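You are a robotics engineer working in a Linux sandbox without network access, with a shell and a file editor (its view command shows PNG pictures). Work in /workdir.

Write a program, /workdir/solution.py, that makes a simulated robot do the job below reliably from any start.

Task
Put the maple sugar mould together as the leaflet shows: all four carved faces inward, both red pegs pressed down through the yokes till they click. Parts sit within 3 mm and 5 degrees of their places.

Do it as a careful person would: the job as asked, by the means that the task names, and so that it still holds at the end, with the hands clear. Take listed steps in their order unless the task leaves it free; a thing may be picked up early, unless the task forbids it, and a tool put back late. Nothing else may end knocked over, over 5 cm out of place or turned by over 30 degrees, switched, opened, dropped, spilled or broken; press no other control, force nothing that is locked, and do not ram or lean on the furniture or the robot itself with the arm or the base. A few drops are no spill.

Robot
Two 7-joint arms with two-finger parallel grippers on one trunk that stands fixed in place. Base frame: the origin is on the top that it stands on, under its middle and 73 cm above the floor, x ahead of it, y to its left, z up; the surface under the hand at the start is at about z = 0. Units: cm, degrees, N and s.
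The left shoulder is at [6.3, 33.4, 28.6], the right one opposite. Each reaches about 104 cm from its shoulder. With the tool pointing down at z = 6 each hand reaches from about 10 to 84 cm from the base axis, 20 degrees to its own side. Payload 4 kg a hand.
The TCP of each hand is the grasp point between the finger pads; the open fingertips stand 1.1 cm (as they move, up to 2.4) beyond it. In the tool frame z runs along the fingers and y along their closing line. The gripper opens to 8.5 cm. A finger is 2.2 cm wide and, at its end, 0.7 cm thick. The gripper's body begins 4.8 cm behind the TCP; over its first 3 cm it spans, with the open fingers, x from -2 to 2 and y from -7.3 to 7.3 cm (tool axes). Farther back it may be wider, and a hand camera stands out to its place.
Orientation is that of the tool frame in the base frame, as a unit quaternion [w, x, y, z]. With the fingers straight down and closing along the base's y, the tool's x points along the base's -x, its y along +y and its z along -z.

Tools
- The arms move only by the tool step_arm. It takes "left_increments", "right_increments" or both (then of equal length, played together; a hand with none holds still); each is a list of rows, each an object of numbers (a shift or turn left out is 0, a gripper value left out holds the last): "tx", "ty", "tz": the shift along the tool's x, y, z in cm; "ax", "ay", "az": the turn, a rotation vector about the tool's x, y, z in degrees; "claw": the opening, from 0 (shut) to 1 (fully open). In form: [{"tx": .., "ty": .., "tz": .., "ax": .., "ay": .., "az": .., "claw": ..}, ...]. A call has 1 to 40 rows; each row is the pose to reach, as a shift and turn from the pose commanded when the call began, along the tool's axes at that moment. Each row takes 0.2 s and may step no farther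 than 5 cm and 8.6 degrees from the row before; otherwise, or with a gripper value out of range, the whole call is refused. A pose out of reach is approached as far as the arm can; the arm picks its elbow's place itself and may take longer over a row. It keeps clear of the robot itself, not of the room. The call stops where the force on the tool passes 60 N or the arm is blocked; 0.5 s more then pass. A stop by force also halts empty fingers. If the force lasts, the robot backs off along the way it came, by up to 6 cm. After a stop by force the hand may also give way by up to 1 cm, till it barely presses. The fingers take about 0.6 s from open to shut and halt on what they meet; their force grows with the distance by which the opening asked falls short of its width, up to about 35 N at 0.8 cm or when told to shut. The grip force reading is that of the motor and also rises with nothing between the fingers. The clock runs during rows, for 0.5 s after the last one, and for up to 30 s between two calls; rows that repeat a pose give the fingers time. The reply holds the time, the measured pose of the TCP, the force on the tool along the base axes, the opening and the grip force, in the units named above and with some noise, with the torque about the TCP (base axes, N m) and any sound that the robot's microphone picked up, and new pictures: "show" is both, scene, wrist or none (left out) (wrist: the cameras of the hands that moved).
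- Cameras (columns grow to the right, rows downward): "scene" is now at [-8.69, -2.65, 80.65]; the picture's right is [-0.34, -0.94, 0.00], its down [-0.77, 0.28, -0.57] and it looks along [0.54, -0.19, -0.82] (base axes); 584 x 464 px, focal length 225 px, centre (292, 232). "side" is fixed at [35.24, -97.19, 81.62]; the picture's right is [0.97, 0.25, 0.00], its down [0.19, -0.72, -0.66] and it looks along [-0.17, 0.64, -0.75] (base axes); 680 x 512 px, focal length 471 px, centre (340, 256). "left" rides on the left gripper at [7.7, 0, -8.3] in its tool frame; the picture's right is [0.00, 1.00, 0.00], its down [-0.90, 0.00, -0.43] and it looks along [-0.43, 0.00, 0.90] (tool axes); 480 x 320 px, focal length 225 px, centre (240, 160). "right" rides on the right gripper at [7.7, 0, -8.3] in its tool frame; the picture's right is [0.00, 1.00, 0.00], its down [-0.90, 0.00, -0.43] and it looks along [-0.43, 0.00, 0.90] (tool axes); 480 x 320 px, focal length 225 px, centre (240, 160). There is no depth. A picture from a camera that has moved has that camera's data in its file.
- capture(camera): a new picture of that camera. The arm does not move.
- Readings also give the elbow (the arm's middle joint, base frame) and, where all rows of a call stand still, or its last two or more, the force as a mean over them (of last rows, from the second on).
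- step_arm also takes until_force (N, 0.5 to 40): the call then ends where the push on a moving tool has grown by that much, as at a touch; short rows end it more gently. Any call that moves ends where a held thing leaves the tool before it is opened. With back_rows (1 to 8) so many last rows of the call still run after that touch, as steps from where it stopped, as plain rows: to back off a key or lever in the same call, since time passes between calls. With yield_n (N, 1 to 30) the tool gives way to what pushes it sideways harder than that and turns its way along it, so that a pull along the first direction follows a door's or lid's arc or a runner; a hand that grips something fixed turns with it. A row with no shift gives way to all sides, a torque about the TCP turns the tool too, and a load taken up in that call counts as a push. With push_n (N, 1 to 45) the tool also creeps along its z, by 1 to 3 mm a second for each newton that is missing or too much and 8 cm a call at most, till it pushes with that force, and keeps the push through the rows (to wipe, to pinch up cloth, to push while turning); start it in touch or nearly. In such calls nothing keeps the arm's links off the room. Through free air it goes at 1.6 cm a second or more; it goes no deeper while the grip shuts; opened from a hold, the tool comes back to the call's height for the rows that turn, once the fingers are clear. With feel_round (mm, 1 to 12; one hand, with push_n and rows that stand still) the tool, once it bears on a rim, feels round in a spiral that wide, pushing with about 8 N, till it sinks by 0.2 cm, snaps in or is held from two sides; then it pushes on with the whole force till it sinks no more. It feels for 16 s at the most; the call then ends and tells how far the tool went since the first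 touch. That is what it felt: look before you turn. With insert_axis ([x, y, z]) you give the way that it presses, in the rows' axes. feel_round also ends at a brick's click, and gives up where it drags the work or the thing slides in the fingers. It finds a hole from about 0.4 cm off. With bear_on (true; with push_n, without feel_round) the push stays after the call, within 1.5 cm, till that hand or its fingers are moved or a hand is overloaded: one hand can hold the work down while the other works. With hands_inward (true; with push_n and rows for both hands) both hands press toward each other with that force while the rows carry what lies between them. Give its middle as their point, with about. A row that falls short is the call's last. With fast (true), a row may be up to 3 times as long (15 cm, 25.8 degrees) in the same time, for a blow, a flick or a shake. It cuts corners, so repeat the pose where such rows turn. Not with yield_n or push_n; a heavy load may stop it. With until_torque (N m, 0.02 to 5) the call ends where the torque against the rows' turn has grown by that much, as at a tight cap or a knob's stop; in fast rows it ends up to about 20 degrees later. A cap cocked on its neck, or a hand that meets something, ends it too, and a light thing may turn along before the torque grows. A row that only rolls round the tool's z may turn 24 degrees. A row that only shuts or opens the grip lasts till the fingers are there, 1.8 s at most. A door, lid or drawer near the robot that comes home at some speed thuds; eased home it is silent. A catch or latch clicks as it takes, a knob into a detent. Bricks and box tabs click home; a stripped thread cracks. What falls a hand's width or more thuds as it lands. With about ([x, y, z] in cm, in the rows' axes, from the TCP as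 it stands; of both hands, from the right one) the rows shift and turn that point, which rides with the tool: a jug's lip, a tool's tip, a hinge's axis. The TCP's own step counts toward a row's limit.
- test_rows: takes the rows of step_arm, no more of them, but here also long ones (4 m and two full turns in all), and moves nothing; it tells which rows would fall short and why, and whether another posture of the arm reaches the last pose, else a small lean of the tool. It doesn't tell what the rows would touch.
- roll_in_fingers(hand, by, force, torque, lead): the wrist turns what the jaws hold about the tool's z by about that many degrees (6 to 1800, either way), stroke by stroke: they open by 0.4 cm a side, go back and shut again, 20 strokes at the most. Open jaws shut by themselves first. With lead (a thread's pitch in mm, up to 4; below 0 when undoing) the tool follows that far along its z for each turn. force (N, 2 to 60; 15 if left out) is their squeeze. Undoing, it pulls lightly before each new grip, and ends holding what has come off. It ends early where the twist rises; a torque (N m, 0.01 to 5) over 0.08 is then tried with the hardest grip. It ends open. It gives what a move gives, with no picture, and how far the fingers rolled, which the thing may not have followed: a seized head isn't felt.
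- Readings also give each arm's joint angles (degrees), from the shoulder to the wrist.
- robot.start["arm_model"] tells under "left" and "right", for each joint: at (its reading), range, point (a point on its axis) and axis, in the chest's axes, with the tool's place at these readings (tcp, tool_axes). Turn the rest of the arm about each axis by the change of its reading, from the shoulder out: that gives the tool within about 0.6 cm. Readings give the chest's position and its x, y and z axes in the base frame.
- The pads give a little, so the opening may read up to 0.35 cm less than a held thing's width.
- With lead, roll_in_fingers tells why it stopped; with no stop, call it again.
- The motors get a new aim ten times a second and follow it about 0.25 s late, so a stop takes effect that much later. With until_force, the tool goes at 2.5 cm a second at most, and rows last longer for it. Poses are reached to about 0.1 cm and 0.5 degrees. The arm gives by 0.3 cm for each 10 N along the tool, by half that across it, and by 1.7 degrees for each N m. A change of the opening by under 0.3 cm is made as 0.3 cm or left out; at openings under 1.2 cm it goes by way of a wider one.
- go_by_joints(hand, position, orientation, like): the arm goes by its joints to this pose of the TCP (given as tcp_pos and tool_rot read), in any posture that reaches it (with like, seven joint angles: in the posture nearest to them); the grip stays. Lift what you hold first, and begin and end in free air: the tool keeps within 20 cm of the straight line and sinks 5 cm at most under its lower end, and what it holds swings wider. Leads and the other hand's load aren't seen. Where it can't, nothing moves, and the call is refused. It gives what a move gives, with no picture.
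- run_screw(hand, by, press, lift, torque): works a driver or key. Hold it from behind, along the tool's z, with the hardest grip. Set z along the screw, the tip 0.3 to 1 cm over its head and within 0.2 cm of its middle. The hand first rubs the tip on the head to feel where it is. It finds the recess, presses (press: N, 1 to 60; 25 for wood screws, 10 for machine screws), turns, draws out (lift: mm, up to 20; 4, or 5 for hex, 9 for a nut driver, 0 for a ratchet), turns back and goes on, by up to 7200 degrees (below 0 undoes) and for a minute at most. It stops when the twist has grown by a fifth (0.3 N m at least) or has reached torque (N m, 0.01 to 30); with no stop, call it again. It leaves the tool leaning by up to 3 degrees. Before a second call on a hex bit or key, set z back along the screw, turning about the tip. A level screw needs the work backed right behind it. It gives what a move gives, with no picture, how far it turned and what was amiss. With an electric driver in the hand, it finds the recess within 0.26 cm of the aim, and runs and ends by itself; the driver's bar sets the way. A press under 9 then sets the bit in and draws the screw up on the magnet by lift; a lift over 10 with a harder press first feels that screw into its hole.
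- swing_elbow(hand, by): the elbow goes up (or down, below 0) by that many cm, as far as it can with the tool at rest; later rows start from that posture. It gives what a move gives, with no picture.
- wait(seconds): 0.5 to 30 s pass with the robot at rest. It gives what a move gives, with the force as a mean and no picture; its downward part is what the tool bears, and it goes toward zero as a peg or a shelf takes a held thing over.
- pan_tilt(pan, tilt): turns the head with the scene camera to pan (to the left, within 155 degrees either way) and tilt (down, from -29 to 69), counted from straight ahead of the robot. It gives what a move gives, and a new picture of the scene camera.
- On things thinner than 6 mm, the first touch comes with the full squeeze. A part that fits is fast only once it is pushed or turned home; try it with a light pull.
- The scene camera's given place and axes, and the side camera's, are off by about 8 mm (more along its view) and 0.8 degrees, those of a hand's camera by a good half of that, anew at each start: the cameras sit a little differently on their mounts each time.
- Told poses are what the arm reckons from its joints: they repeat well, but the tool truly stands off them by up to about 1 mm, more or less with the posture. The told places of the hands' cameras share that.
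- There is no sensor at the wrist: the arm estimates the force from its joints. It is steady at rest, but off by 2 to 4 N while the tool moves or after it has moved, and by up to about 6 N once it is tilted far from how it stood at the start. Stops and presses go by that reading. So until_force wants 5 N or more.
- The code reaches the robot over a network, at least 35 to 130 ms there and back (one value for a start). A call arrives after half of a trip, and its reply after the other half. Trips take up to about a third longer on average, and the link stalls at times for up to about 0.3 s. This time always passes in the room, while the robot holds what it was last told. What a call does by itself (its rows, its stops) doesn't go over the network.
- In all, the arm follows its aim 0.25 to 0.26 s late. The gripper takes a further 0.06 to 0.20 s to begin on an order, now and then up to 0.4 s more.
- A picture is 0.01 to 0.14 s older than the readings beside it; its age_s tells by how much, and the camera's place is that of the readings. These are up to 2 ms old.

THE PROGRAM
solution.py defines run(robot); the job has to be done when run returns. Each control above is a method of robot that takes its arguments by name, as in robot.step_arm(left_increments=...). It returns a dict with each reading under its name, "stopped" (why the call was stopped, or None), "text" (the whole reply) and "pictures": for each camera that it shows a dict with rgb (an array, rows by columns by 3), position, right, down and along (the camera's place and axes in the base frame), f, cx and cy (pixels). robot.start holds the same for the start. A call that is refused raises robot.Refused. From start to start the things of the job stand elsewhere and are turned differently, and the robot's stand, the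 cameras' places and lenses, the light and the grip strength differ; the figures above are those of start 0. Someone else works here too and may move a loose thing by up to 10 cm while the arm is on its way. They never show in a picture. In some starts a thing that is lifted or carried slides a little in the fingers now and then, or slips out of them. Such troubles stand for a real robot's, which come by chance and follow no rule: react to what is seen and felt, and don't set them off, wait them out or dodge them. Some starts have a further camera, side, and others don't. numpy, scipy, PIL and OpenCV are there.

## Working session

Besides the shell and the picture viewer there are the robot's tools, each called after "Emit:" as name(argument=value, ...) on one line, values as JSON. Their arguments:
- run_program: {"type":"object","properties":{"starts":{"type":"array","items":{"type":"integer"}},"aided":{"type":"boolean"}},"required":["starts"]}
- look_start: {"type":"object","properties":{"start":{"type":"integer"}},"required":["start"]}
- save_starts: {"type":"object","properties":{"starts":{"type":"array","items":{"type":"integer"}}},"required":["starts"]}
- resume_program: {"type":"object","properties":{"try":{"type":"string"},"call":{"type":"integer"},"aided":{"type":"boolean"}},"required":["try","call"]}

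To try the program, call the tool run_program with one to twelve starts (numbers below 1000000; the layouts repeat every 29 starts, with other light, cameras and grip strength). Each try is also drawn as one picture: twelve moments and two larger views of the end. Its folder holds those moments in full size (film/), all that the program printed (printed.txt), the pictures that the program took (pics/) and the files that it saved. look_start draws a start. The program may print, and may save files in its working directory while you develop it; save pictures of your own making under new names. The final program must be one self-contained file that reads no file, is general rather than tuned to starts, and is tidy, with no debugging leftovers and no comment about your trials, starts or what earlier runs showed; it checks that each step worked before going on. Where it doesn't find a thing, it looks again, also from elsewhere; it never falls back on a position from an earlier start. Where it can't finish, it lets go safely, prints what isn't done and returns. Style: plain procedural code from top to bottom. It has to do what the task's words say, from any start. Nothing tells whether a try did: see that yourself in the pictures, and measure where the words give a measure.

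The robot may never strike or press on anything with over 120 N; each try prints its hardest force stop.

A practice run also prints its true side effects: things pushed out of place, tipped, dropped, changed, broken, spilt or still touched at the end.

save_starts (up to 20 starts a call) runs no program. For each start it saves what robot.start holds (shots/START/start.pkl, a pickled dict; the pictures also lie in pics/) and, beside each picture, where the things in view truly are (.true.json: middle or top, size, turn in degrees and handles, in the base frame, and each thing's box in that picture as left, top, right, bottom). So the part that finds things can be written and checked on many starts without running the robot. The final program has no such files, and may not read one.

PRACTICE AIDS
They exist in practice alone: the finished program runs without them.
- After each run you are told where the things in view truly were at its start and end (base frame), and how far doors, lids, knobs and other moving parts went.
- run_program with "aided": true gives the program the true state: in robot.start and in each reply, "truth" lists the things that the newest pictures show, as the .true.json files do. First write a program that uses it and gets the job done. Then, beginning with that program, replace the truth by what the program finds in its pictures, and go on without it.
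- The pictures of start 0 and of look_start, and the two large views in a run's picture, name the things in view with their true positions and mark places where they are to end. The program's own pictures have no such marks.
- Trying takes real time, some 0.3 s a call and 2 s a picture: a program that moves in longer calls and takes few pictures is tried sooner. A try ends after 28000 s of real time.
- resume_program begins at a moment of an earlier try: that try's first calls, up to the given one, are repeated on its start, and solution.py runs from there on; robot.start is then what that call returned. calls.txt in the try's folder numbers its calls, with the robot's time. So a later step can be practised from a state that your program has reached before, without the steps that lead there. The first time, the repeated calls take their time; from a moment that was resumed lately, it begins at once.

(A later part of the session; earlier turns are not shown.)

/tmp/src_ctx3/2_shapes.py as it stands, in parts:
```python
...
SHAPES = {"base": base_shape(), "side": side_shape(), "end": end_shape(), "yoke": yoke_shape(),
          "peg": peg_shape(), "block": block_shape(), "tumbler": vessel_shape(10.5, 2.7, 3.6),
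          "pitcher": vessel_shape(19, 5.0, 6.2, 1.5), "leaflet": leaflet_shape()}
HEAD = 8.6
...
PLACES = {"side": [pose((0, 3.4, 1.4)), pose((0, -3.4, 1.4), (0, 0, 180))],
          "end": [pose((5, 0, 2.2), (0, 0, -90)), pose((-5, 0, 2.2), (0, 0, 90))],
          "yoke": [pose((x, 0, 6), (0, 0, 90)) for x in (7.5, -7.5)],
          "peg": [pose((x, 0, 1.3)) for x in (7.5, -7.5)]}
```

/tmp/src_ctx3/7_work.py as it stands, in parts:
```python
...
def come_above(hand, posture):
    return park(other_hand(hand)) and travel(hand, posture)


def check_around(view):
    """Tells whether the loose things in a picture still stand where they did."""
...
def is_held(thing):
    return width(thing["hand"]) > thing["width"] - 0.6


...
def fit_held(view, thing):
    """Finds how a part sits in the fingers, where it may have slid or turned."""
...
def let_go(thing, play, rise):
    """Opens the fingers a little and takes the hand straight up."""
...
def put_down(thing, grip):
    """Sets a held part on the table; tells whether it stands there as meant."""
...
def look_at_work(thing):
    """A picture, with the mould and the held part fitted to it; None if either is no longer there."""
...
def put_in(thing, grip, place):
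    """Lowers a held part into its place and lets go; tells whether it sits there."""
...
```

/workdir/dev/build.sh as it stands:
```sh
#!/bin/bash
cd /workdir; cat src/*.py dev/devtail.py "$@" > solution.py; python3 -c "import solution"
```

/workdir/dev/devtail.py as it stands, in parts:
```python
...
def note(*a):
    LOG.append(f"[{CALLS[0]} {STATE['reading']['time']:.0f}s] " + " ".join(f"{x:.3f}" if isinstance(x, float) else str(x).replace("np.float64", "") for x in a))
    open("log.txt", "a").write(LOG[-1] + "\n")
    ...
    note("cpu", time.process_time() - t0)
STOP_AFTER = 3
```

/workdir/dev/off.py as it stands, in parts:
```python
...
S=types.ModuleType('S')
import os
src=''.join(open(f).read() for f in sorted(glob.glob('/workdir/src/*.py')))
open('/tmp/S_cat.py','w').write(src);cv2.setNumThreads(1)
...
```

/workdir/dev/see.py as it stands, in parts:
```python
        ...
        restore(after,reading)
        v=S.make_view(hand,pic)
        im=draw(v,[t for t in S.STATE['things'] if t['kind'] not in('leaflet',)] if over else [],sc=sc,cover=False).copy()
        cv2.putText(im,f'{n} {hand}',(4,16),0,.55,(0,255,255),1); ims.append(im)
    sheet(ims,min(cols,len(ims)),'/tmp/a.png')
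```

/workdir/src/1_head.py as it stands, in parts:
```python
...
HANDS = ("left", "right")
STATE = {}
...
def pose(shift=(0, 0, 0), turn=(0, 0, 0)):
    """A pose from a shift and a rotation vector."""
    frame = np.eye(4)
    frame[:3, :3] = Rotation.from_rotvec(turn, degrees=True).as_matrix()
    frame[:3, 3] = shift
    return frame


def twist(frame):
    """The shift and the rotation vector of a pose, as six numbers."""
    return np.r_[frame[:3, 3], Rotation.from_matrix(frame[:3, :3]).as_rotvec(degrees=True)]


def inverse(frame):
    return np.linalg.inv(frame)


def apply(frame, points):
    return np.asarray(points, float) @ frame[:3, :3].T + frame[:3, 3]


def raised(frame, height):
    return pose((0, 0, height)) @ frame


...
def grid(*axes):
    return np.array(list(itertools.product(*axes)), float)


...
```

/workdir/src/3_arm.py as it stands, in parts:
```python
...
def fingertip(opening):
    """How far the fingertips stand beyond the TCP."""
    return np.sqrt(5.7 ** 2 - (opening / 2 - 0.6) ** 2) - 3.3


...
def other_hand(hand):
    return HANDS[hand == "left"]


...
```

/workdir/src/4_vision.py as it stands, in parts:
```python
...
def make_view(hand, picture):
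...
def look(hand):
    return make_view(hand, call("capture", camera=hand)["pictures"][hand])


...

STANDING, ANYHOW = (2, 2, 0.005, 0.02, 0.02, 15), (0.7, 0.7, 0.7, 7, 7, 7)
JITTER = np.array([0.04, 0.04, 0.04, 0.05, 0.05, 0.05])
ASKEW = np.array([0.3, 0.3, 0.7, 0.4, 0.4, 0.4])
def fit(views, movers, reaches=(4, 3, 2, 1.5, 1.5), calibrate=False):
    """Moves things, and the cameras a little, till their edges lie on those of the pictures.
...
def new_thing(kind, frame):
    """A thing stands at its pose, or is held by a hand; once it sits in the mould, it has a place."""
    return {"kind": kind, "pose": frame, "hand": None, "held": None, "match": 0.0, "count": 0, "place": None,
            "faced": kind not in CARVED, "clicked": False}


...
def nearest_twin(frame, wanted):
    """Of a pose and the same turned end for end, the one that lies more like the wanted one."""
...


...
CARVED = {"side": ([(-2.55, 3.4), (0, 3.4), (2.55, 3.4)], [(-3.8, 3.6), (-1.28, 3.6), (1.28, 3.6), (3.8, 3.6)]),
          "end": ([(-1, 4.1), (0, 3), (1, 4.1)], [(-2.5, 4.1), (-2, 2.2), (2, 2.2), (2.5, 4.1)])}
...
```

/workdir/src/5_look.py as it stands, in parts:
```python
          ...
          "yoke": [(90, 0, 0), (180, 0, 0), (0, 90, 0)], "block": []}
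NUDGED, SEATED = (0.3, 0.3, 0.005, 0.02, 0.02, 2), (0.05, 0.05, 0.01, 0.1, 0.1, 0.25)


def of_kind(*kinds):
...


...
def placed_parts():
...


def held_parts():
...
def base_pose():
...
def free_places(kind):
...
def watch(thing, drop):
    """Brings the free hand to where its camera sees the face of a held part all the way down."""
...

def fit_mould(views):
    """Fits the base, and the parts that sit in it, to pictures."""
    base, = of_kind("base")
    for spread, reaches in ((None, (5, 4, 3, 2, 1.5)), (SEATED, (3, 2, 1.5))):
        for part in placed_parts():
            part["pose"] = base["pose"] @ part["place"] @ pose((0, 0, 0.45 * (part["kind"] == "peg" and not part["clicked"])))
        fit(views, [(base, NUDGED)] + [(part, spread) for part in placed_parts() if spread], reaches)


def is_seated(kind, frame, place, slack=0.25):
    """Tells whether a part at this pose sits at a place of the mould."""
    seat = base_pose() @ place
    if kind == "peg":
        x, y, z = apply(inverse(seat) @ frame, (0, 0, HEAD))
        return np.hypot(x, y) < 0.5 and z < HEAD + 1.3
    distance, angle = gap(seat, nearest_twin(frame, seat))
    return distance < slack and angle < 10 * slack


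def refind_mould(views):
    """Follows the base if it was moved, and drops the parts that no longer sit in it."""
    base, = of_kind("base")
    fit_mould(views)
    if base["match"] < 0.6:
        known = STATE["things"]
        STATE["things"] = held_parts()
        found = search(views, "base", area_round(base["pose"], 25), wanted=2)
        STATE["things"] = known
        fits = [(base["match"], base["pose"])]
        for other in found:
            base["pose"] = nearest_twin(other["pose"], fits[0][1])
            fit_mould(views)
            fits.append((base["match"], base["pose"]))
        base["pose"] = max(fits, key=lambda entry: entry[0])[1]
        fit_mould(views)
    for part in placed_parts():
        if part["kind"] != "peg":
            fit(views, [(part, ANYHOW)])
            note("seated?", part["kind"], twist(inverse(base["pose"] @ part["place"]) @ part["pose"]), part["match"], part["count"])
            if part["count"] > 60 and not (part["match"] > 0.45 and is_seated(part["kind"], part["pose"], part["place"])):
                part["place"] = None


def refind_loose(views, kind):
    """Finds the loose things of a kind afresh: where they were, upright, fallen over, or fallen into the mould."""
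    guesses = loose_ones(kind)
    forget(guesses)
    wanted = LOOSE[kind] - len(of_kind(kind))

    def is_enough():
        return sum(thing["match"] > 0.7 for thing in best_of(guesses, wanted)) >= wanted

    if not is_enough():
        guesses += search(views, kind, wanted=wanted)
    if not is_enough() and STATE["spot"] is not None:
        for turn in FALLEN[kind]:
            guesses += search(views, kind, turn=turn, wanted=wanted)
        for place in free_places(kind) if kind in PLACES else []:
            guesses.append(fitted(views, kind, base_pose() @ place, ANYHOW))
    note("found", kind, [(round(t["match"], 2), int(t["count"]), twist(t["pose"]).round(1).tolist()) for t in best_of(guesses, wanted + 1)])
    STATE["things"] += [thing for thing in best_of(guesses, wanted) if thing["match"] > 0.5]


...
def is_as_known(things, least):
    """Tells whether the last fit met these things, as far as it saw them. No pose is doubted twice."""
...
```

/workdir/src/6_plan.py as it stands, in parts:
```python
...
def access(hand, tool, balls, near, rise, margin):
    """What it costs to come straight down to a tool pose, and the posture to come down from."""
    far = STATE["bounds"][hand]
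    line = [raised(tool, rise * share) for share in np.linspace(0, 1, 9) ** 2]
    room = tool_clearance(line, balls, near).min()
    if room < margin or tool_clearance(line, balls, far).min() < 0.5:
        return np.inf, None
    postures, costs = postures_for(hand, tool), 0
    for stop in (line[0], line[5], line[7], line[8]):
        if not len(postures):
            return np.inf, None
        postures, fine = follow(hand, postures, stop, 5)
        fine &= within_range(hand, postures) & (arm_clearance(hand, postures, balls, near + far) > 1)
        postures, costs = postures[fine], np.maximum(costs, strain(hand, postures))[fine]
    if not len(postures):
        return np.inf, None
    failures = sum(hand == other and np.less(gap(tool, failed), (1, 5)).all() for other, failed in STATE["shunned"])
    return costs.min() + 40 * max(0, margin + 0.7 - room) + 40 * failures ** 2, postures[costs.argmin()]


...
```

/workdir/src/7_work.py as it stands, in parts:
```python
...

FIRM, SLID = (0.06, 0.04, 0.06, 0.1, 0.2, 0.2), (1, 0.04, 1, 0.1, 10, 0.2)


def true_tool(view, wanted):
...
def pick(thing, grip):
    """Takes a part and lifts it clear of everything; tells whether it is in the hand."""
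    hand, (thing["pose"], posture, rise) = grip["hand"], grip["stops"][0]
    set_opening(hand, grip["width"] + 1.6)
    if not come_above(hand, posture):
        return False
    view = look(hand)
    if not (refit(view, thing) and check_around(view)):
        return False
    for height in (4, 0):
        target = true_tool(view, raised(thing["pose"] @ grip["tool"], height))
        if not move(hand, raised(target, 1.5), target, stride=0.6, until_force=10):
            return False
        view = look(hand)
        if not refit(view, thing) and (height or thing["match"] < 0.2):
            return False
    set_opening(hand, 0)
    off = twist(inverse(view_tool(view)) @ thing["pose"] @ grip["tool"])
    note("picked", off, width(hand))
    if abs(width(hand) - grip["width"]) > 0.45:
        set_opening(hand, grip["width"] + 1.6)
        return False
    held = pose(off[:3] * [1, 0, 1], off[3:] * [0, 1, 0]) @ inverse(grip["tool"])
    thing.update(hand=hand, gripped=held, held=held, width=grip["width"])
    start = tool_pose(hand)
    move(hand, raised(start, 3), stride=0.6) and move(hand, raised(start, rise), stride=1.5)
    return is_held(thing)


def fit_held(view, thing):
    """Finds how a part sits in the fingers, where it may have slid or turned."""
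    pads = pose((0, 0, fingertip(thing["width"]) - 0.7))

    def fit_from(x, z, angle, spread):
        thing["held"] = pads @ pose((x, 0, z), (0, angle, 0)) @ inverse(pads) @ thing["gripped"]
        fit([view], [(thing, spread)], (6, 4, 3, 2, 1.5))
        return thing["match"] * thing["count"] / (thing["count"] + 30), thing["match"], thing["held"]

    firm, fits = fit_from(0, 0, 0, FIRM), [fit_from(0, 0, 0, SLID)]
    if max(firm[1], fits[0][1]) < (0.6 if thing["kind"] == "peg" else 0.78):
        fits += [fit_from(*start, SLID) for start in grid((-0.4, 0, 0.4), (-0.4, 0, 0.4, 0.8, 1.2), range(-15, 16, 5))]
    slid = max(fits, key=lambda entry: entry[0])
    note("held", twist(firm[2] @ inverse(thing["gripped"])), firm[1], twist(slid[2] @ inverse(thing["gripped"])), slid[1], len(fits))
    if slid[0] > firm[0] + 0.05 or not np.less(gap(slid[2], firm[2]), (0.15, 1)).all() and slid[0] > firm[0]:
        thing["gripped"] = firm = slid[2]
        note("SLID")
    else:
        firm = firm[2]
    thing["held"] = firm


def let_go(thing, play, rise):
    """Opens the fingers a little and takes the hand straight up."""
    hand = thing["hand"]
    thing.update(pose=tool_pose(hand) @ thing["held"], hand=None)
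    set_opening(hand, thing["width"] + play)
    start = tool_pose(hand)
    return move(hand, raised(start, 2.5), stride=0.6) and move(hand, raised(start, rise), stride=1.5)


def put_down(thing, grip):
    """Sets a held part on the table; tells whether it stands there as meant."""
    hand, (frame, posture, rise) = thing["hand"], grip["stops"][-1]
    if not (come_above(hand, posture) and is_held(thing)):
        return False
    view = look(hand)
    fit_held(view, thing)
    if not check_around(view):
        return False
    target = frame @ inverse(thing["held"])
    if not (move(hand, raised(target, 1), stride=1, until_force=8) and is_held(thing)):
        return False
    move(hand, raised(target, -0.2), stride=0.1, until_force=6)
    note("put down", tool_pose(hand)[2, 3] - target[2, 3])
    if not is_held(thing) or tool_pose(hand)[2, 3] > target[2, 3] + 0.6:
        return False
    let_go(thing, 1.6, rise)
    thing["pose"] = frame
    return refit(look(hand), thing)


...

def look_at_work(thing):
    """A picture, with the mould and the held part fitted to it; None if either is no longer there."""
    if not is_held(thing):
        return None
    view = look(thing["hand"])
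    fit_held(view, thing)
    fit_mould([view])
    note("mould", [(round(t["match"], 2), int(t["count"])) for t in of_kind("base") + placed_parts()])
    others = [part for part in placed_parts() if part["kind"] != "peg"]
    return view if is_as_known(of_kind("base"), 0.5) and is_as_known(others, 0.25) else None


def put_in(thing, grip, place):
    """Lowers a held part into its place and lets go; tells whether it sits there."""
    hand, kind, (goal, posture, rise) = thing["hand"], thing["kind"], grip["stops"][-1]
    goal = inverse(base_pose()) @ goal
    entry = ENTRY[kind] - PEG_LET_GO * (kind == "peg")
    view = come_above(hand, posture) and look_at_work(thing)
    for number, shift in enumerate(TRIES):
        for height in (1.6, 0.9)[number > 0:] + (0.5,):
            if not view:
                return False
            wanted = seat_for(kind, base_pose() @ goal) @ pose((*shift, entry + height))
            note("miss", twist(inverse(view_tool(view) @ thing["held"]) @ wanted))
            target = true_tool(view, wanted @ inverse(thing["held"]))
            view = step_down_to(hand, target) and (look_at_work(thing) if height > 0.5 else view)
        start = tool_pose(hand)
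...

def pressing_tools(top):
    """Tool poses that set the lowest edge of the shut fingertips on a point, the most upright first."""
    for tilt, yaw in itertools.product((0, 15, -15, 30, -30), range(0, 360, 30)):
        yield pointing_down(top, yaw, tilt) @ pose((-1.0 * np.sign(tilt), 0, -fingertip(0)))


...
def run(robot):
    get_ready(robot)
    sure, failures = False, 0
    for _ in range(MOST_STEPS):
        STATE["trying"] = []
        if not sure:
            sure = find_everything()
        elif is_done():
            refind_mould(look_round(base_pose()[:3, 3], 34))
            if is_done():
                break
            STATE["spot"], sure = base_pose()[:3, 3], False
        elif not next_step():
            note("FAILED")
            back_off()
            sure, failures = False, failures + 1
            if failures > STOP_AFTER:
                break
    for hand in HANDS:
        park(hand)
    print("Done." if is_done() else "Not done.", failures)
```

```bash
cd /workdir && python3 - <<'EOF'
def sub(f, a, b, n=1):
    s=open(f).read(); assert s.count(a)>=1,(f,a); s=s.replace(a,b) if n==0 else s.replace(a,b,n); open(f,'w').write(s)
def between(f, a, b, new):
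    s=open(f).read(); i=s.index(a); j=s.index(b,i); open(f,'w').write(s[:i]+new+s[j:])
W='src/7_work.py'
sub(W,'''FIRM, SLID = (0.06, 0.04, 0.06, 0.1, 0.2, 0.2), (1, 0.04, 1, 0.1, 10, 0.2)

''','')
between(W,'def fit_held(','def let_go(','''def fit_held(view, thing):
    """Finds in the free hand's picture how a part has slid or turned between the pads."""
    pads = pose((0, 0, fingertip(thing["width"]) - 0.7))

    def fit_from(x, z, angle):
        thing["held"] = pads @ pose((x, 0, z), (0, angle, 0)) @ inverse(pads) @ thing["gripped"]
        fit([dict(view)], [(thing, SLID)], (4, 3, 2, 1.5, 1.5))
        return thing["match"] * thing["count"] / (thing["count"] + 30), thing["match"], thing["held"]

    fits = [fit_from(0, 0, 0)]
    if fits[0][1] < 0.75:
        fits += [fit_from(*start) for start in grid((-0.6, 0, 0.6), (-0.6, 0, 0.6, 1.2), range(-18, 19, 6))]
    best = max(fits, key=lambda entry: entry[0] + 0.04 * (entry is fits[0]))
    slide = twist(best[2] @ inverse(thing["gripped"]))
    note("held", slide, best[1], fits[0][1], thing["count"], len(fits))
    thing["gripped"] = pose(slide[:3] * [1, 0, 1], slide[3:] * [0, 1, 0]) @ thing["gripped"]


def look_at_held(thing):
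    """Pictures from the working hand and from the watching one, with the part and the mould fitted to them."""
    views = [look(thing["hand"])]
    if thing["watched"]:
        views.append(dict(look(other_hand(thing["hand"])), partner=views[0]))
        fit_held(views[1], thing)
    thing["held"] = thing["gripped"]
    fit_mould(views, [(thing, WATCHED if thing["watched"] else FIRM)])
    return views


''')
between(W,'def put_down(','    target = frame','''def put_down(thing, grip):
    """Sets a held part on the table; tells whether it stands there as meant."""
    hand, (frame, posture, rise) = thing["hand"], grip["stops"][-1]
    if not (come_above(hand, posture) and is_held(thing)):
        return False
    thing["watched"] = watch(thing, rise)
    if not (is_held(thing) and check_around(look_at_held(thing)[0])):
        return False
''')
between(W,'def look_at_work(','def put_in(','''def look_at_work(thing):
    """The working hand's picture after a fit; None if the part or the mould is no longer there."""
    if not is_held(thing):
        return None
    view = look_at_held(thing)[0]
    note("mould", [(round(t["match"], 2), int(t["count"])) for t in of_kind("base") + placed_parts() + [thing]], twist(thing["held"] @ inverse(thing["gripped"])))
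    others = [part for part in placed_parts() if part["kind"] != "peg"]
    return view if is_as_known(of_kind("base"), 0.4) and is_as_known(others, 0.25) else None


''')
sub(W,'''    view = come_above(hand, posture) and look_at_work(thing)
''','''    if not (come_above(hand, posture) and is_held(thing)):
        return False
    thing["watched"] = watch(thing, rise)
    view = look_at_work(thing)
''')
between(W,'''    view = look(hand)
    fit_mould([view])
    if kind == "peg":''','def pressing_tools','''    refind_mould([look(each) for each in HANDS if each == hand or thing["watched"]])
    return thing["place"] is place


''')
L='src/5_look.py'
sub(L,'''NUDGED, SEATED = (0.3, 0.3, 0.005, 0.02, 0.02, 2), (0.05, 0.05, 0.01, 0.1, 0.1, 0.25)
''','')
sub('src/4_vision.py','''STANDING, ANYHOW = (2, 2, 0.005, 0.02, 0.02, 15), (0.7, 0.7, 0.7, 7, 7, 7)
''','''# How far a thing may be off in shift and turn when a fit begins.
STANDING, NUDGED = (2, 2, 0.005, 0.02, 0.02, 15), (0.3, 0.3, 0.005, 0.02, 0.02, 2)
SEATED, ANYHOW = (0.05, 0.05, 0.01, 0.1, 0.1, 0.25), (0.7, 0.7, 0.7, 7, 7, 7)
FIRM, WATCHED = (0.04, 0.04, 0.04, 0.1, 0.2, 0.2), (0.1, 0.04, 0.1, 0.1, 0.6, 0.2)
SLID = (1, 0.04, 1, 0.1, 10, 0.2)
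''')
between(L,'def fit_mould(','def refind_mould(','''def fit_mould(views, more=()):
    """Fits the base, the parts that sit in it and any further movers to pictures."""
    base, = of_kind("base")
    for last, reaches in enumerate(((5, 4, 3, 2, 1.5), (3, 2, 1.5))):
        for part in placed_parts():
            proud = 0.45 * (part["kind"] == "peg" and not part["clicked"])
            part["pose"] = raised(base["pose"] @ part["place"], proud)
        fit(views, [(base, NUDGED)] + last * ([(part, SEATED) for part in placed_parts()] + list(more)), reaches)


def is_seated(kind, frame, place):
    """Tells whether a part at this pose sits at a place of the mould, rather than on its rim or beside it."""
    seat = base_pose() @ place
    if kind == "peg":
        x, y, z = apply(inverse(seat) @ frame, (0, 0, HEAD))
        return np.hypot(x, y) < 0.5 and z < HEAD + 1.3
    skin = SHAPES[kind]["skin"]
    return np.linalg.norm(apply(nearest_twin(frame, seat), skin) - apply(seat, skin), axis=1).max() < 0.55


''')
between(L,'''    for part in placed_parts():
        if part["kind"] != "peg":
            fit(views, [(part, ANYHOW)])''','def refind_loose(','''    for part in placed_parts():
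        is_held_down = any(ORDER.index(other["kind"]) > ORDER.index(part["kind"]) + (part["kind"] != "yoke")
                           for other in placed_parts())
        if part["kind"] != "peg" and part["count"] > 60 and not is_held_down:
            seated, match = part["pose"], part["match"]
            fits = []
            for height, tilt in ((0, 0), (0.8, 0), (0.4, 4), (0.4, -4)):
                part["pose"] = seated @ pose((0, 0, height), (0, tilt, 0))
                fit([dict(view) for view in views], [(part, ANYHOW)])
                fits.append((part["match"], part["pose"]))
            best, part["pose"] = max(fits, key=lambda entry: entry[0])
            note("seated?", part["kind"], twist(inverse(base["pose"] @ part["place"]) @ part["pose"]), match, best, part["count"])
            if match < 0.35 or best > match + 0.08 and not is_seated(part["kind"], part["pose"], part["place"]):
                part["place"] = None
            else:
                part["pose"] = seated


''')
sub('src/2_shapes.py','''"peg": [pose((x, 0, 1.3)) for x in (7.5, -7.5)]}''','''"peg": [pose((x, 0, 1.3)) for x in (7.5, -7.5)]}
ORDER = list(PLACES)

''')
sub('src/4_vision.py','''"faced": kind not in CARVED, "clicked": False}''','''"faced": kind not in CARVED, "clicked": False, "watched": False}''')
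sub('dev/devtail.py','STOP_AFTER = 3','STOP_AFTER = 4')
EOF
dev/build.sh && echo ok
```

```text
ok
```

```bash
cd /workdir && cat > dev/ed.py <<'EOF'
def sub(f, a, b, n=1):
    f='/workdir/src/'+F[f]; s=open(f).read(); assert s.count(a)>=1,(f,a); s=s.replace(a,b) if n==0 else s.replace(a,b,n); open(f,'w').write(s)
def between(f, a, b, new):
    f='/workdir/src/'+F[f]; s=open(f).read(); i=s.index(a); j=s.index(b,i) if b else len(s); open(f,'w').write(s[:i]+new+s[j:])
F={1:'1_head.py',2:'2_shapes.py',3:'3_arm.py',4:'4_vision.py',5:'5_look.py',6:'6_plan.py',7:'7_work.py'}
EOF
cd dev && python3 - <<'EOF'
from ed import *
sub(2,'''
ORDER = list(PLACES)
''','')
sub(5,'''    for part in placed_parts():
        is_held_down = any(ORDER.index(other["kind"]) > ORDER.index(part["kind"]) + (part["kind"] != "yoke")
                           for other in placed_parts())
        if part["kind"] != "peg" and part["count"] > 60 and not is_held_down:
''','''    newest = [kind for kind in PLACES if len(free_places(kind)) < 2][-1:]
    for part in placed_parts():
        if part["kind"] in newest + ["end"] and part["kind"] != "peg" and part["count"] > 60:
''')
sub(5,'''                part["pose"] = seated

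''','''                part["pose"] = seated
    return base["match"] > 0.55

''')
sub(5,'''"""Follows the base if it was moved, and drops the parts that no longer sit in it."""''','''"""Follows the base if it was moved, and drops the parts that no longer sit in it; tells whether it was seen well."""''')
sub(7,'''            sure, failures = False, failures + 1
''','''            failures += 1
            sure = bool(held_parts()) and np.linalg.norm(STATE["spot"] - base_pose()[:3, 3]) < 14 \\
                and refind_mould([look(hand) for hand in HANDS])
''')
sub(6,'''    return costs.min() + 40 * max(0, margin + 0.7 - room) + 40 * failures ** 2, postures[costs.argmin()]''',
'''    if failures > 1:
        return np.inf, None
    return costs.min() + 40 * max(0, margin + 0.7 - room) + 40 * failures, postures[costs.argmin()]''')
EOF
cd .. && dev/build.sh && echo ok
```

```text
ok
```

Emit:
run_program(starts=[2,27,11,24], aided=true)

```text
start 2: the program ran to its end; ended at 1489 s after 585 calls; force stops 0; side effects: none; picture: runs/009_start2/film.png
truly, at the start (base frame, cm): mould base middle [17.9, 5.0, 1.1], turned -109.0 degrees; mould side middle [18.5, 34.6, 3.3], turned -84.0 degrees; mould end middle [20.2, -23.6, 3.9], turned -116.0 degrees; notched yoke middle [29.9, -14.4, 1.5], turned 52.0 degrees; mould side middle [24.5, 37.9, 3.3], turned -92.0 degrees; mould end middle [17.8, -35.5, 3.9], turned -94.0 degrees; notched yoke middle [10.3, -21.5, 1.5], turned 132.0 degrees; locking peg middle [30.0, -26.7, 5.3], turned 97.0 degrees; locking peg middle [30.6, -31.7, 5.3], turned 97.0 degrees; plastic tumbler middle [49.0, -38.0, 5.3], turned 90.0 degrees; plastic tumbler middle [46.0, -29.0, 5.3], turned 90.0 degrees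; water pitcher middle [46.2, -2.1, 9.5], turned 120.0 degrees; plastic tumbler middle [49.0, -20.0, 5.3], turned 90.0 degrees; peg block middle [30.3, -29.2, 1.6], turned -83.0 degrees; leaflet middle [46.9, 35.7, 13.3], turned -96.0 degrees
truly, at the end (base frame, cm): mould base middle [17.8, 5.0, 1.1], turned -109.0 degrees; mould side middle [14.6, 6.1, 4.7], turned 71.0 degrees; mould end middle [16.2, 0.3, 6.1], turned 161.0 degrees; notched yoke middle [15.4, -2.0, 7.5], turned 71.0 degrees; mould side middle [21.0, 3.9, 4.7], turned -109.0 degrees; mould end middle [19.4, 9.7, 6.1], turned -19.0 degrees; notched yoke middle [32.5, -39.6, 1.5], turned 173.0 degrees; locking peg middle [30.3, -26.6, 5.3], turned 96.0 degrees; locking peg middle [30.7, -31.6, 5.3], turned 97.0 degrees; leaflet middle [46.9, 35.7, 13.3], turned -96.0 degrees; plastic tumbler middle [49.0, -38.0, 5.3], turned 90.0 degrees; peg block middle [30.4, -29.1, 1.6], turned -83.0 degrees; plastic tumbler middle [46.0, -29.0, 5.3], turned 90.0 degrees; cubby 12 door middle [42.9, 92.1, 37.8], turned to 0.0 degrees (shut 0.0, open 95.0)
truly, parts that move: cubby 11 door turns from 0 (shut) to 95 (open) degrees: 0 at the start, 0 to 0 on the way, 0 at the end; cubby 12 door turns from 0 (shut) to 95 (open) degrees: 0 at the start, 0 to 0 on the way, 0 at the end
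Not done. 5

start 27: the program ran to its end; ended at 1467 s after 722 calls; force stops 0; side effects: sugar peg is still touched; picture: runs/009_start27/film.png
truly, at the start (base frame, cm): mould base middle [14.0, -17.9, 1.1], turned -4.0 degrees; mould side middle [14.6, 1.2, 3.3], turned -97.0 degrees; mould end middle [29.4, -44.4, 3.9], turned -83.0 degrees; notched yoke middle [29.2, -30.3, 1.5], turned 6.0 degrees; mould side middle [27.3, 1.2, 3.3], turned -119.0 degrees; mould end middle [19.0, -54.6, 3.9], turned -110.0 degrees; notched yoke middle [17.1, -38.8, 1.5], turned -18.0 degrees; locking peg middle [36.1, -54.9, 5.3], turned 85.0 degrees; locking peg middle [35.7, -59.9, 5.3], turned 85.0 degrees; plastic tumbler middle [49.0, -58.0, 5.3], turned 90.0 degrees; plastic tumbler middle [46.0, -49.0, 5.3], turned 90.0 degrees; plastic tumbler middle [49.0, -40.0, 5.3], turned 90.0 degrees; peg block middle [35.9, -57.4, 1.6], turned -95.0 degrees; leaflet middle [51.3, 15.3, 13.3], turned -90.0 degrees; water pitcher middle [46.2, -22.1, 9.5], turned 120.0 degrees
truly, at the end (base frame, cm): mould base middle [13.9, -17.9, 1.1], turned -5.0 degrees; mould side middle [13.6, -21.3, 4.7], turned 175.0 degrees; mould end middle [18.8, -18.4, 6.1], turned -95.0 degrees; notched yoke middle [6.3, -17.3, 7.5], turned -5.0 degrees; mould side middle [14.1, -14.5, 4.7], turned -5.0 degrees; mould end middle [8.9, -17.6, 6.1], turned 85.0 degrees; notched yoke middle [21.3, -18.6, 7.5], turned -5.0 degrees; locking peg middle [36.1, -54.9, 5.3], turned 85.0 degrees; locking peg middle [28.7, -50.4, 29.8], turned 14.0 degrees; cubby 12 door middle [42.9, 72.1, 37.8], turned to 0.0 degrees (shut 0.0, open 95.0); cubby 11 door middle [12.9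, 72.1, 37.8], turned to 0.0 degrees (shut 0.0, open 95.0); plastic tumbler middle [46.0, -49.0, 5.3], turned 90.0 degrees; peg block middle [35.9, -57.4, 1.6], turned -95.0 degrees; plastic tumbler middle [49.0, -58.0, 5.3], turned 90.0 degrees; plastic tumbler middle [49.0, -40.0, 5.3], turned 90.0 degrees; cubby 8 door middle [42.9, 72.1, 67.8], turned to 0.0 degrees (shut 0.0, open 95.0)
truly, parts that move: cubby 12 door turns from 0 (shut) to 95 (open) degrees: 0 at the start, 0 to 0 on the way, 0 at the end; cubby 11 door turns from 0 (shut) to 95 (open) degrees: 0 at the start, 0 to 0 on the way, 0 at the end; cubby 8 door turns from 0 (shut) to 95 (open) degrees: 0 at the start, 0 to 0 on the way, 0 at the end; cubby 7 door turns from 0 (shut) to 95 (open) degrees: 0 at the start, 0 to 0 on the way, 0 at the end
Not done. 5

start 11: the program ran to its end; ended at 1356 s after 566 calls; force stops 0; side effects: none; picture: runs/009_start11/film.png
truly, at the start (base frame, cm): mould base middle [15.0, 4.2, 1.1], turned -86.0 degrees; mould side middle [28.0, 20.4, 3.3], turned -89.0 degrees; mould end middle [31.9, -25.4, 3.9], turned -118.0 degrees; notched yoke middle [41.5, -59.8, 1.5], turned -72.0 degrees; mould side middle [39.4, 4.7, 3.3], turned -68.0 degrees; mould end middle [27.2, -44.5, 3.9], turned -87.0 degrees; notched yoke middle [24.4, -14.1, 1.5], turned 5.0 degrees; locking peg middle [36.3, -38.2, 5.3], turned 109.0 degrees; locking peg middle [37.9, -42.9, 5.3], turned 109.0 degrees; water pitcher middle [51.2, -17.1, 9.5], turned 120.0 degrees; leaflet middle [56.2, 16.8, 13.3], turned -89.0 degrees; plastic tumbler middle [51.0, -44.0, 5.3], turned 90.0 degrees; peg block middle [37.1, -40.5, 1.6], turned -71.0 degrees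; plastic tumbler middle [54.0, -35.0, 5.3], turned 90.0 degrees; plastic tumbler middle [54.0, -53.0, 5.3], turned 90.0 degrees
truly, at the end (base frame, cm): mould base middle [14.8, 4.4, 1.1], turned -87.0 degrees; mould side middle [18.2, 4.5, 4.7], turned -87.0 degrees; mould end middle [15.0, -0.6, 6.1], turned -177.0 degrees; notched yoke middle [14.3, 11.8, 7.5], turned 93.0 degrees; mould side middle [11.4, 4.1, 4.7], turned 93.0 degrees; mould end middle [14.4, 9.4, 6.1], turned 3.0 degrees; notched yoke middle [15.3, -3.1, 7.5], turned 93.0 degrees; locking peg middle [14.3, 11.8, 6.1], turned 112.0 degrees; locking peg middle [15.2, -3.1, 6.1], turned 94.0 degrees; cubby 11 door middle [17.9, 77.1, 37.8], turned to 0.0 degrees (shut 0.0, open 95.0); cubby 12 door middle [47.9, 77.1, 37.8], turned to 0.0 degrees (shut 0.0, open 95.0); peg block middle [37.1, -40.6, 1.6], turned -71.0 degrees; plastic tumbler middle [51.0, -44.0, 5.3], turned 90.0 degrees; plastic tumbler middle [54.0, -53.0, 5.3], turned 90.0 degrees; plastic tumbler middle [54.0, -35.0, 5.3], turned 90.0 degrees
truly, parts that move: cubby 12 door turns from 0 (shut) to 95 (open) degrees: 0 at the start, 0 to 0 on the way, 0 at the end; cubby 11 door turns from 0 (shut) to 95 (open) degrees: 0 at the start, 0 to 0 on the way, 0 at the end
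Done. 2

start 24: the program ran to its end; ended at 952 s after 456 calls; force stops 0; side effects: none; picture: runs/009_start24/film.png
truly, at the start (base frame, cm): mould base middle [18.8, -4.3, 1.1], turned 91.0 degrees; mould side middle [22.4, 32.3, 3.3], turned -125.0 degrees; mould end middle [33.5, -21.4, 3.9], turned -121.0 degrees; notched yoke middle [29.3, -51.9, 1.5], turned -34.0 degrees; mould side middle [31.1, 24.6, 3.3], turned -90.0 degrees; mould end middle [27.1, -37.0, 3.9], turned -57.0 degrees; notched yoke middle [7.1, -15.6, 1.5], turned 27.0 degrees; locking peg middle [37.5, -37.9, 5.3], turned 80.0 degrees; locking peg middle [36.7, -42.8, 5.3], turned 80.0 degrees; water pitcher middle [51.2, -7.1, 9.5], turned 120.0 degrees; plastic tumbler middle [51.0, -34.0, 5.3], turned 90.0 degrees; peg block middle [37.1, -40.3, 1.6], turned -100.0 degrees; plastic tumbler middle [54.0, -43.0, 5.3], turned 90.0 degrees; plastic tumbler middle [54.0, -25.0, 5.3], turned 90.0 degrees; leaflet middle [51.6, 28.1, 13.3], turned -98.0 degrees
truly, at the end (base frame, cm): mould base middle [18.7, -4.2, 1.1], turned 91.0 degrees; mould side middle [15.3, -4.2, 4.7], turned 91.0 degrees; mould end middle [18.8, -9.2, 6.1], turned -179.0 degrees; notched yoke middle [18.5, 3.4, 7.5], turned -89.0 degrees; mould side middle [22.1, -4.0, 4.7], turned -89.0 degrees; mould end middle [18.6, 0.8, 6.1], turned 1.0 degrees; notched yoke middle [18.9, -11.6, 7.5], turned -89.0 degrees; locking peg middle [18.5, 3.4, 6.1], turned 92.0 degrees; locking peg middle [18.9, -11.6, 6.1], turned 91.0 degrees; peg block middle [37.1, -40.3, 1.6], turned -100.0 degrees; cubby 11 door middle [17.9, 87.1, 37.8], turned to 0.0 degrees (shut 0.0, open 95.0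); plastic tumbler middle [54.0, -43.0, 5.3], turned 90.0 degrees; plastic tumbler middle [51.0, -34.0, 5.3], turned 90.0 degrees; leaflet middle [51.6, 28.1, 13.3], turned -98.0 degrees; cubby 12 door middle [47.9, 87.1, 37.8], turned to 0.0 degrees (shut 0.0, open 95.0)
truly, parts that move: cubby 12 door turns from 0 (shut) to 95 (open) degrees: 0 at the start, 0 to 0 on the way, 0 at the end; cubby 11 door turns from 0 (shut) to 95 (open) degrees: 0 at the start, 0 to 0 on the way, 0 at the end
Done. 1
```

```bash
cd /workdir && cat > dev/lg.sh <<'EOF'
#!/bin/bash
# lg.sh RUN [from to]: short log
awk -v a=${2:-0} -v b=${3:-99999} '{n=substr($1,2)+0; if(n>=a&&n<=b) print}' $1/log.txt | grep -v -E "\] (${X:-around|mould|miss|refit|last|found|seated\?|carving|picked|touch|pressed|placed|held|watch})" | sed -E 's/ +/ /g; s/step_arm stopped in row/row/; s/: the force on the tool changed.*//' | cut -c1-${W:-150}
EOF
chmod +x dev/lg.sh; for s in 2 27; do echo == $s; dev/lg.sh runs/009_start$s; done
```

```text
== 2
[94 246s] down 0 [-0.06 0.027 0.031 0.145 0.111 -0.073] [ 1.5 -2.6 3.2]
[122 297s] down 0 [-0.058 0.019 -0.007 0.273 0.215 0.031] [-0.9 1.9 -0.9]
[154 359s] down 0 [ 0.152 -0.062 -0.03 0.002 -1.039 0.223] [-1.5 1.8 5.1]
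[187 423s] down 0 [-2.364 0.076 -0.36 -0.039 12.375 -0.137] [2.2 0.7 4.8]
[198 439s] down 1 [-2.365 0.076 -0.327 0.045 12.369 0.356] [2. 0.8 5.5]
[209 455s] down 2 [-2.382 0.036 -0.304 0.02 12.699 0.3 ] [ 1.4 -0.2 5.8]
[218 471s] STOP row 22 (right hand)
[220 471s] down 3 [-2.219 -0.016 0.254 -0.087 12.01 0.095] [1.5 1.6 1.3]
[231 486s] down 4 [-2.378 0.091 -0.396 -0.05 12.394 0.224] [0.8 0.9 5.4]
[240 503s] STOP row 22 (right hand)
[242 503s] down 5 [-0.473 -0.02 -0.495 0.132 0.8 0.11 ] [ 2. 1.2 -0.3]
[277 560s] down 0 [-0.066 0.039 -0.039 -0.27 -0.386 0.37 ] [-0.5 0.3 3.6]
[293 591s] STOP row 7 (left hand): the held thing left the tool; the commanded pose is now the measured one
[293 591s] FAILED
[355 782s] plan yoke right 95.506 [-1.152 1.602 1.5 84.923 35.176 35.176] stage [ 18.701 -17.25 5.6 23.513 87.752 -23.513]
[368 814s] REFUSED go_by_joints it found no way there; nothing moved
[368 814s] FAILED
[392 903s] STOP go_by_joints stopped (right hand): the held thing left the tool; the commanded pose is now the measured one
[392 903s] SOUND heard: thud
[433 1019s] plan yoke right 40.847 [-1.136 1.641 1.5 85.001 34.911 34.911] stage [ 20.75 -34.701 5.6 90.729 52.382 -90.729]
[435 1036s] FAILED
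[491 1222s] plan yoke right 98.158 [ -1.41 -1.264 1.5 -80.928 46.724 -46.724] stage [ 20.75 -19.299 5.6 -90.729 52.382 90.729]
[502 1255s] REFUSED go_by_joints it found no way there; nothing moved
[502 1255s] FAILED
[504 1257s] REFUSED go_by_joints it found no way there; nothing moved
[560 1425s] plan yoke right 28.827 [ -1.439 -1.262 1.5 -80.838 46.948 -46.948] stage [ 31.25 -49.299 5.6 -46.724 80.928 46.724]
[567 1450s] STOP row 13 (right hand)
[567 1450s] put down 0.177
[583 1480s] STOP row 7 (right hand): the held thing left the tool; the commanded pose is now the measured one
[583 1480s] SOUND heard: thud
[583 1480s] FAILED
[585 1489s] cpu 158.151
== 27
[82 229s] down 0 [-0.1 -0.008 0.043 -0.177 0.227 -0.04 ] [0.7 1.3 2.6]
[114 283s] down 0 [-0.015 0.038 0.041 -0.452 0.204 -0.379] [0.3 0.5 0.6]
[145 348s] STOP row 22 (right hand)
[147 348s] down 0 [-1.918 -0.051 -0.123 -0.061 8.264 0.452] [ 0.5 -0.4 0.5]
[158 364s] down 1 [-0.2 -0.036 -0.322 0.102 0.945 0.492] [-0.5 1.6 4.1]
[164 373s] FAILED
[213 519s] FAILED
[291 730s] down 0 [ 0.071 0.055 -0.054 0.332 -0.84 0.055] [-1.9 1.9 5.3]
[325 793s] down 0 [ 0.048 -0.017 0.072 -0.268 -0.979 -0.432] [0.3 1.5 2.8]
[331 801s] FAILED
[423 1044s] down 0 [ 0.004 0.026 -0.007 0.086 -0.269 -0.024] [-0.5 2. 4.9]
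[453 1106s] STOP row 27 (right hand)
[455 1106s] down 0 [ 3.225 0.061 0.382 0.101 -18.601 0.257] [-3.6 0. 2.1]
[464 1123s] STOP row 27 (right hand)
[466 1123s] down 1 [ 3.251 0.03 0.331 -0.211 -18.626 0.313] [-2.3 0.9 0.4]
[475 1140s] STOP row 27 (right hand)
[477 1140s] down 2 [ 3.221 -0.007 0.479 0.019 -18.958 0.033] [-0.9 -2.3 1.3]
[486 1159s] STOP row 28 (right hand)
[488 1159s] down 3 [ 3.105 -0.002 1.468 0.08 -17.866 0.083] [-0.1 -1.5 1.6]
[499 1176s] down 4 [ 3.333 0.086 0.724 -0.327 -14.569 0.018] [-4.3 -0.2 2.6]
[508 1194s] STOP row 27 (right hand)
[510 1194s] down 5 [ 3.108 -0.061 0.736 -0.149 -19.375 -0.046] [-0.4 -1.9 0.7]
[518 1205s] STOP row 9 (right hand)
[520 1205s] down 6 [ 0.254 0.077 7.022 -0.131 -2.348 0.438] [-2.7 -2.1 3.4]
[529 1219s] STOP row 28 (right hand)
[531 1219s] down 7 [ 3.22 -0.004 0.286 0.341 -18.337 -0.171] [-0.7 -2.5 0.7]
[540 1236s] STOP row 27 (right hand)
[542 1236s] down 8 [ 3.24 -0.041 0.239 0.093 -18.437 -0.17 ] [-3.6 0.3 1.7]
[551 1249s] STOP row 5 (right hand)
[553 1249s] down 9 [ 0.333 0.118 6.202 -0.04 -4.961 -0.106] [-2. -0.9 3.1]
[564 1264s] down 10 [ 2.987 -0.019 -0.247 -0.004 -15.503 -0.045] [-3.2 0.1 6.4]
[575 1282s] down 11 [-1.194 -0.095 0.192 0.076 3.528 0.397] [-1.1 0.8 0.6]
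[578 1286s] FAILED
[595 1311s] STOP row 28 (right hand)
[597 1311s] down 0 [ 3.292 0.024 0.435 0.446 -19.039 0.207] [-2.3 -0.7 0.8]
[608 1329s] down 1 [ 3.162 0.054 1.184 0.19 -19.859 0.173] [-2.2 0.1 0.7]
[617 1346s] STOP row 27 (right hand)
[619 1346s] down 2 [ 3.112 -0.026 1.307 -0.115 -21.924 -0.169] [-4.2 -1. 2. ]
[628 1363s] STOP row 27 (right hand)
[630 1363s] down 3 [ 3.161 0.024 0.691 0.079 -15.831 0.284] [-1.1 -0.7 3. ]
[639 1376s] STOP row 4 (right hand)
[641 1376s] down 4 [-0.165 0.16 6.24 0.181 0.395 0.249] [-1.3 -1.3 1.2]
[649 1384s] STOP row 8 (right hand)
[651 1384s] down 5 [-0.235 -0.058 7.207 -0.035 1.818 -0.15 ] [-1.2 -0.4 0. ]
[660 1397s] STOP row 27 (right hand)
[662 1397s] down 6 [ 3.215 0.038 0.565 -0.275 -17.713 -0.102] [-1.9 0.9 2.1]
[670 1407s] STOP row 10 (right hand)
[672 1407s] down 7 [-0.087 -0.015 7.081 0.305 0.384 -0.265] [-1.3 -1. 1.2]
[680 1415s] STOP row 9 (right hand)
[682 1415s] down 8 [ 0.043 -0.033 7.054 0.335 0.046 -0.035] [-1.5 -0.6 1.4]
[690 1421s] STOP row 8 (right hand)
[692 1421s] down 9 [-0.359 0.094 7.25 -0.132 1.574 0.034] [-1.6 -1.5 2. ]
[703 1434s] down 10 [ 3.137 -0.004 0.917 -0.251 -17.285 0.087] [-0.9 -0.8 0.6]
[712 1451s] STOP row 28 (right hand)
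[714 1451s] down 11 [ 3.237 -0.013 0.177 -0.037 -16.969 0.062] [-0.3 -0.2 0.6]
[717 1456s] FAILED
[722 1467s] cpu 170.314
```

```bash
cd /workdir && X=zzz W=190 dev/lg.sh runs/009_start2 170 190; X=zzz W=190 dev/lg.sh runs/009_start27 438 456; python3 - <<'EOF'
import re
s=open('dev/see.py').read()
s=s.replace("""        v=S.make_view(hand,pic)
""","""        v=S.make_view(hand,pic)
        if '-z' in sys.argv: pass
""")
open('dev/see.py','w').write(s)
EOF
python3 dev/see.py runs/009_start2 178 179 186 187 -s 1.6
```

```text
[173 405s] watch 8 93.155
[176 411s] held [ 0.071 0.003 -0.15 -0.002 0.113 0.011] 0.883 0.733 55.000 85
[176 411s] mould [((0.85), 402), ((0.84), 281), ((0.84), 504), ((0.5), 113), ((0.82), 113)] [ 0.011 0.008 0.045 -0.001 -0.176 0.014]
[176 411s] miss [-0.088 0.015 -2.889 0.197 -0.296 0.272]
[179 413s] held [ 0.009 0.006 0.051 -0.004 -0.079 0.005] 0.830 0.830 71.600 1
[179 413s] mould [((0.91), 358), ((0.82), 377), ((0.84), 430), ((0.43), 110), ((0.73), 130)] [-0. -0.007 -0.012 -0.001 -0.014 -0.01 ]
[179 413s] miss [-0.029 -0.026 -0.705 -0.152 0.13 -0.288]
[182 414s] held [-0.071 0.007 0.013 -0.004 0.886 0.005] 0.899 0.899 84.800 1
[182 414s] mould [((0.91), 357), ((0.77), 375), ((0.84), 404), ((0.46), 110), ((0.82), 143)] [ 0.01 -0.005 -0.005 -0. -0.06 -0.021]
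[182 414s] miss [-0.04 0.039 -0.423 -0.152 0.951 0.211]
[183 416s] last [-0.002 -0.037 0.026 0.038 -0.161 0.215]
[187 423s] held [ -0.031 -0. 1.238 -0.001 -12.347 -0.004] 0.568 0.400 5.200 85
[187 423s] mould [((0.66), 394), ((0.71), 237), ((0.9), 198), ((0.61), 80), ((0.53), 129)] [ 0.018 -0.003 0.023 0. -0.043 0.001]
[187 423s] down 0 [-2.364 0.076 -0.36 -0.039 12.375 -0.137] [2.2 0.7 4.8]
[190 428s] held [-0.298 0.007 -1.192 -0.008 12.959 0.012] 0.871 0.161 81.000 85
[190 428s] mould [((0.92), 356), ((0.84), 377), ((0.82), 418), ((0.54), 110), ((0.81), 143)] [ 0.005 -0.008 0.005 -0.007 0.011 -0.001]
[190 428s] miss [-0.036 -0.019 -0.579 0.255 0.293 0.051]
[438 1082s] picked [-0.14 -0.044 -0.004 -0.066 0.064 -0.053] 2.000
[441 1090s] watch 10 104.031
[444 1094s] held [ 0.227 0.002 -0.255 -0.001 -0.088 0.001] 0.933 0.933 70.000 1
[444 1094s] mould [((0.7), 516), ((0.9), 446), ((0.93), 411), ((0.7), 105), ((0.94), 142), ((0.84), 217), ((0.86), 408), ((0.69), 164)] [-0.022 0.007 -0.009 -0.007 0.098 0.006]
[444 1094s] miss [-0.217 -0.1 -2.101 -0.005 -0.047 0.33 ]
[447 1095s] held [-0.057 0.001 0.052 -0. 0.605 0. ] 0.841 0.841 66.000 1
[447 1095s] mould [((0.75), 501), ((0.91), 442), ((0.9), 395), ((0.77), 102), ((0.89), 142), ((0.89), 205), ((0.86), 398), ((0.63), 162)] [-0.006 0.006 0.023 -0.005 -0.168 0.004]
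[447 1095s] miss [ 0.035 0.036 -0.604 -0.003 0.289 -0.338]
[450 1096s] held [-0.012 0.001 0.066 -0. 0.381 0. ] 0.866 0.866 68.000 1
[450 1096s] mould [((0.7), 455), ((0.88), 433), ((0.9), 392), ((0.78), 102), ((0.91), 142), ((0.89), 205), ((0.85), 393), ((0.63), 162)] [ 0.004 0.007 -0.008 -0.008 -0.306 0.008]
[450 1096s] miss [-0.116 0.028 -0.322 0.013 0.513 0.198]
[451 1098s] last [-0. -0.144 -0.005 -0.148 0.166 -0.242]
[453 1106s] STOP row 27 (right hand)
[455 1106s] held [ 0.102 -0. 0.116 0. 18.247 -0. ] 0.427 0.000 0.000 85
[455 1106s] mould [((0.7), 393), ((0.86), 349), ((0.88), 257), ((0.81), 131), ((0.52), 76), ((0.88), 205), ((0.78), 243), ((0.21), 142)] [ 0.006 0.026 0.02 -0.016 -0.022 0.037]
[455 1106s] down 0 [ 3.225 0.061 0.382 0.101 -18.601 0.257] [-3.6 0. 2.1]
```

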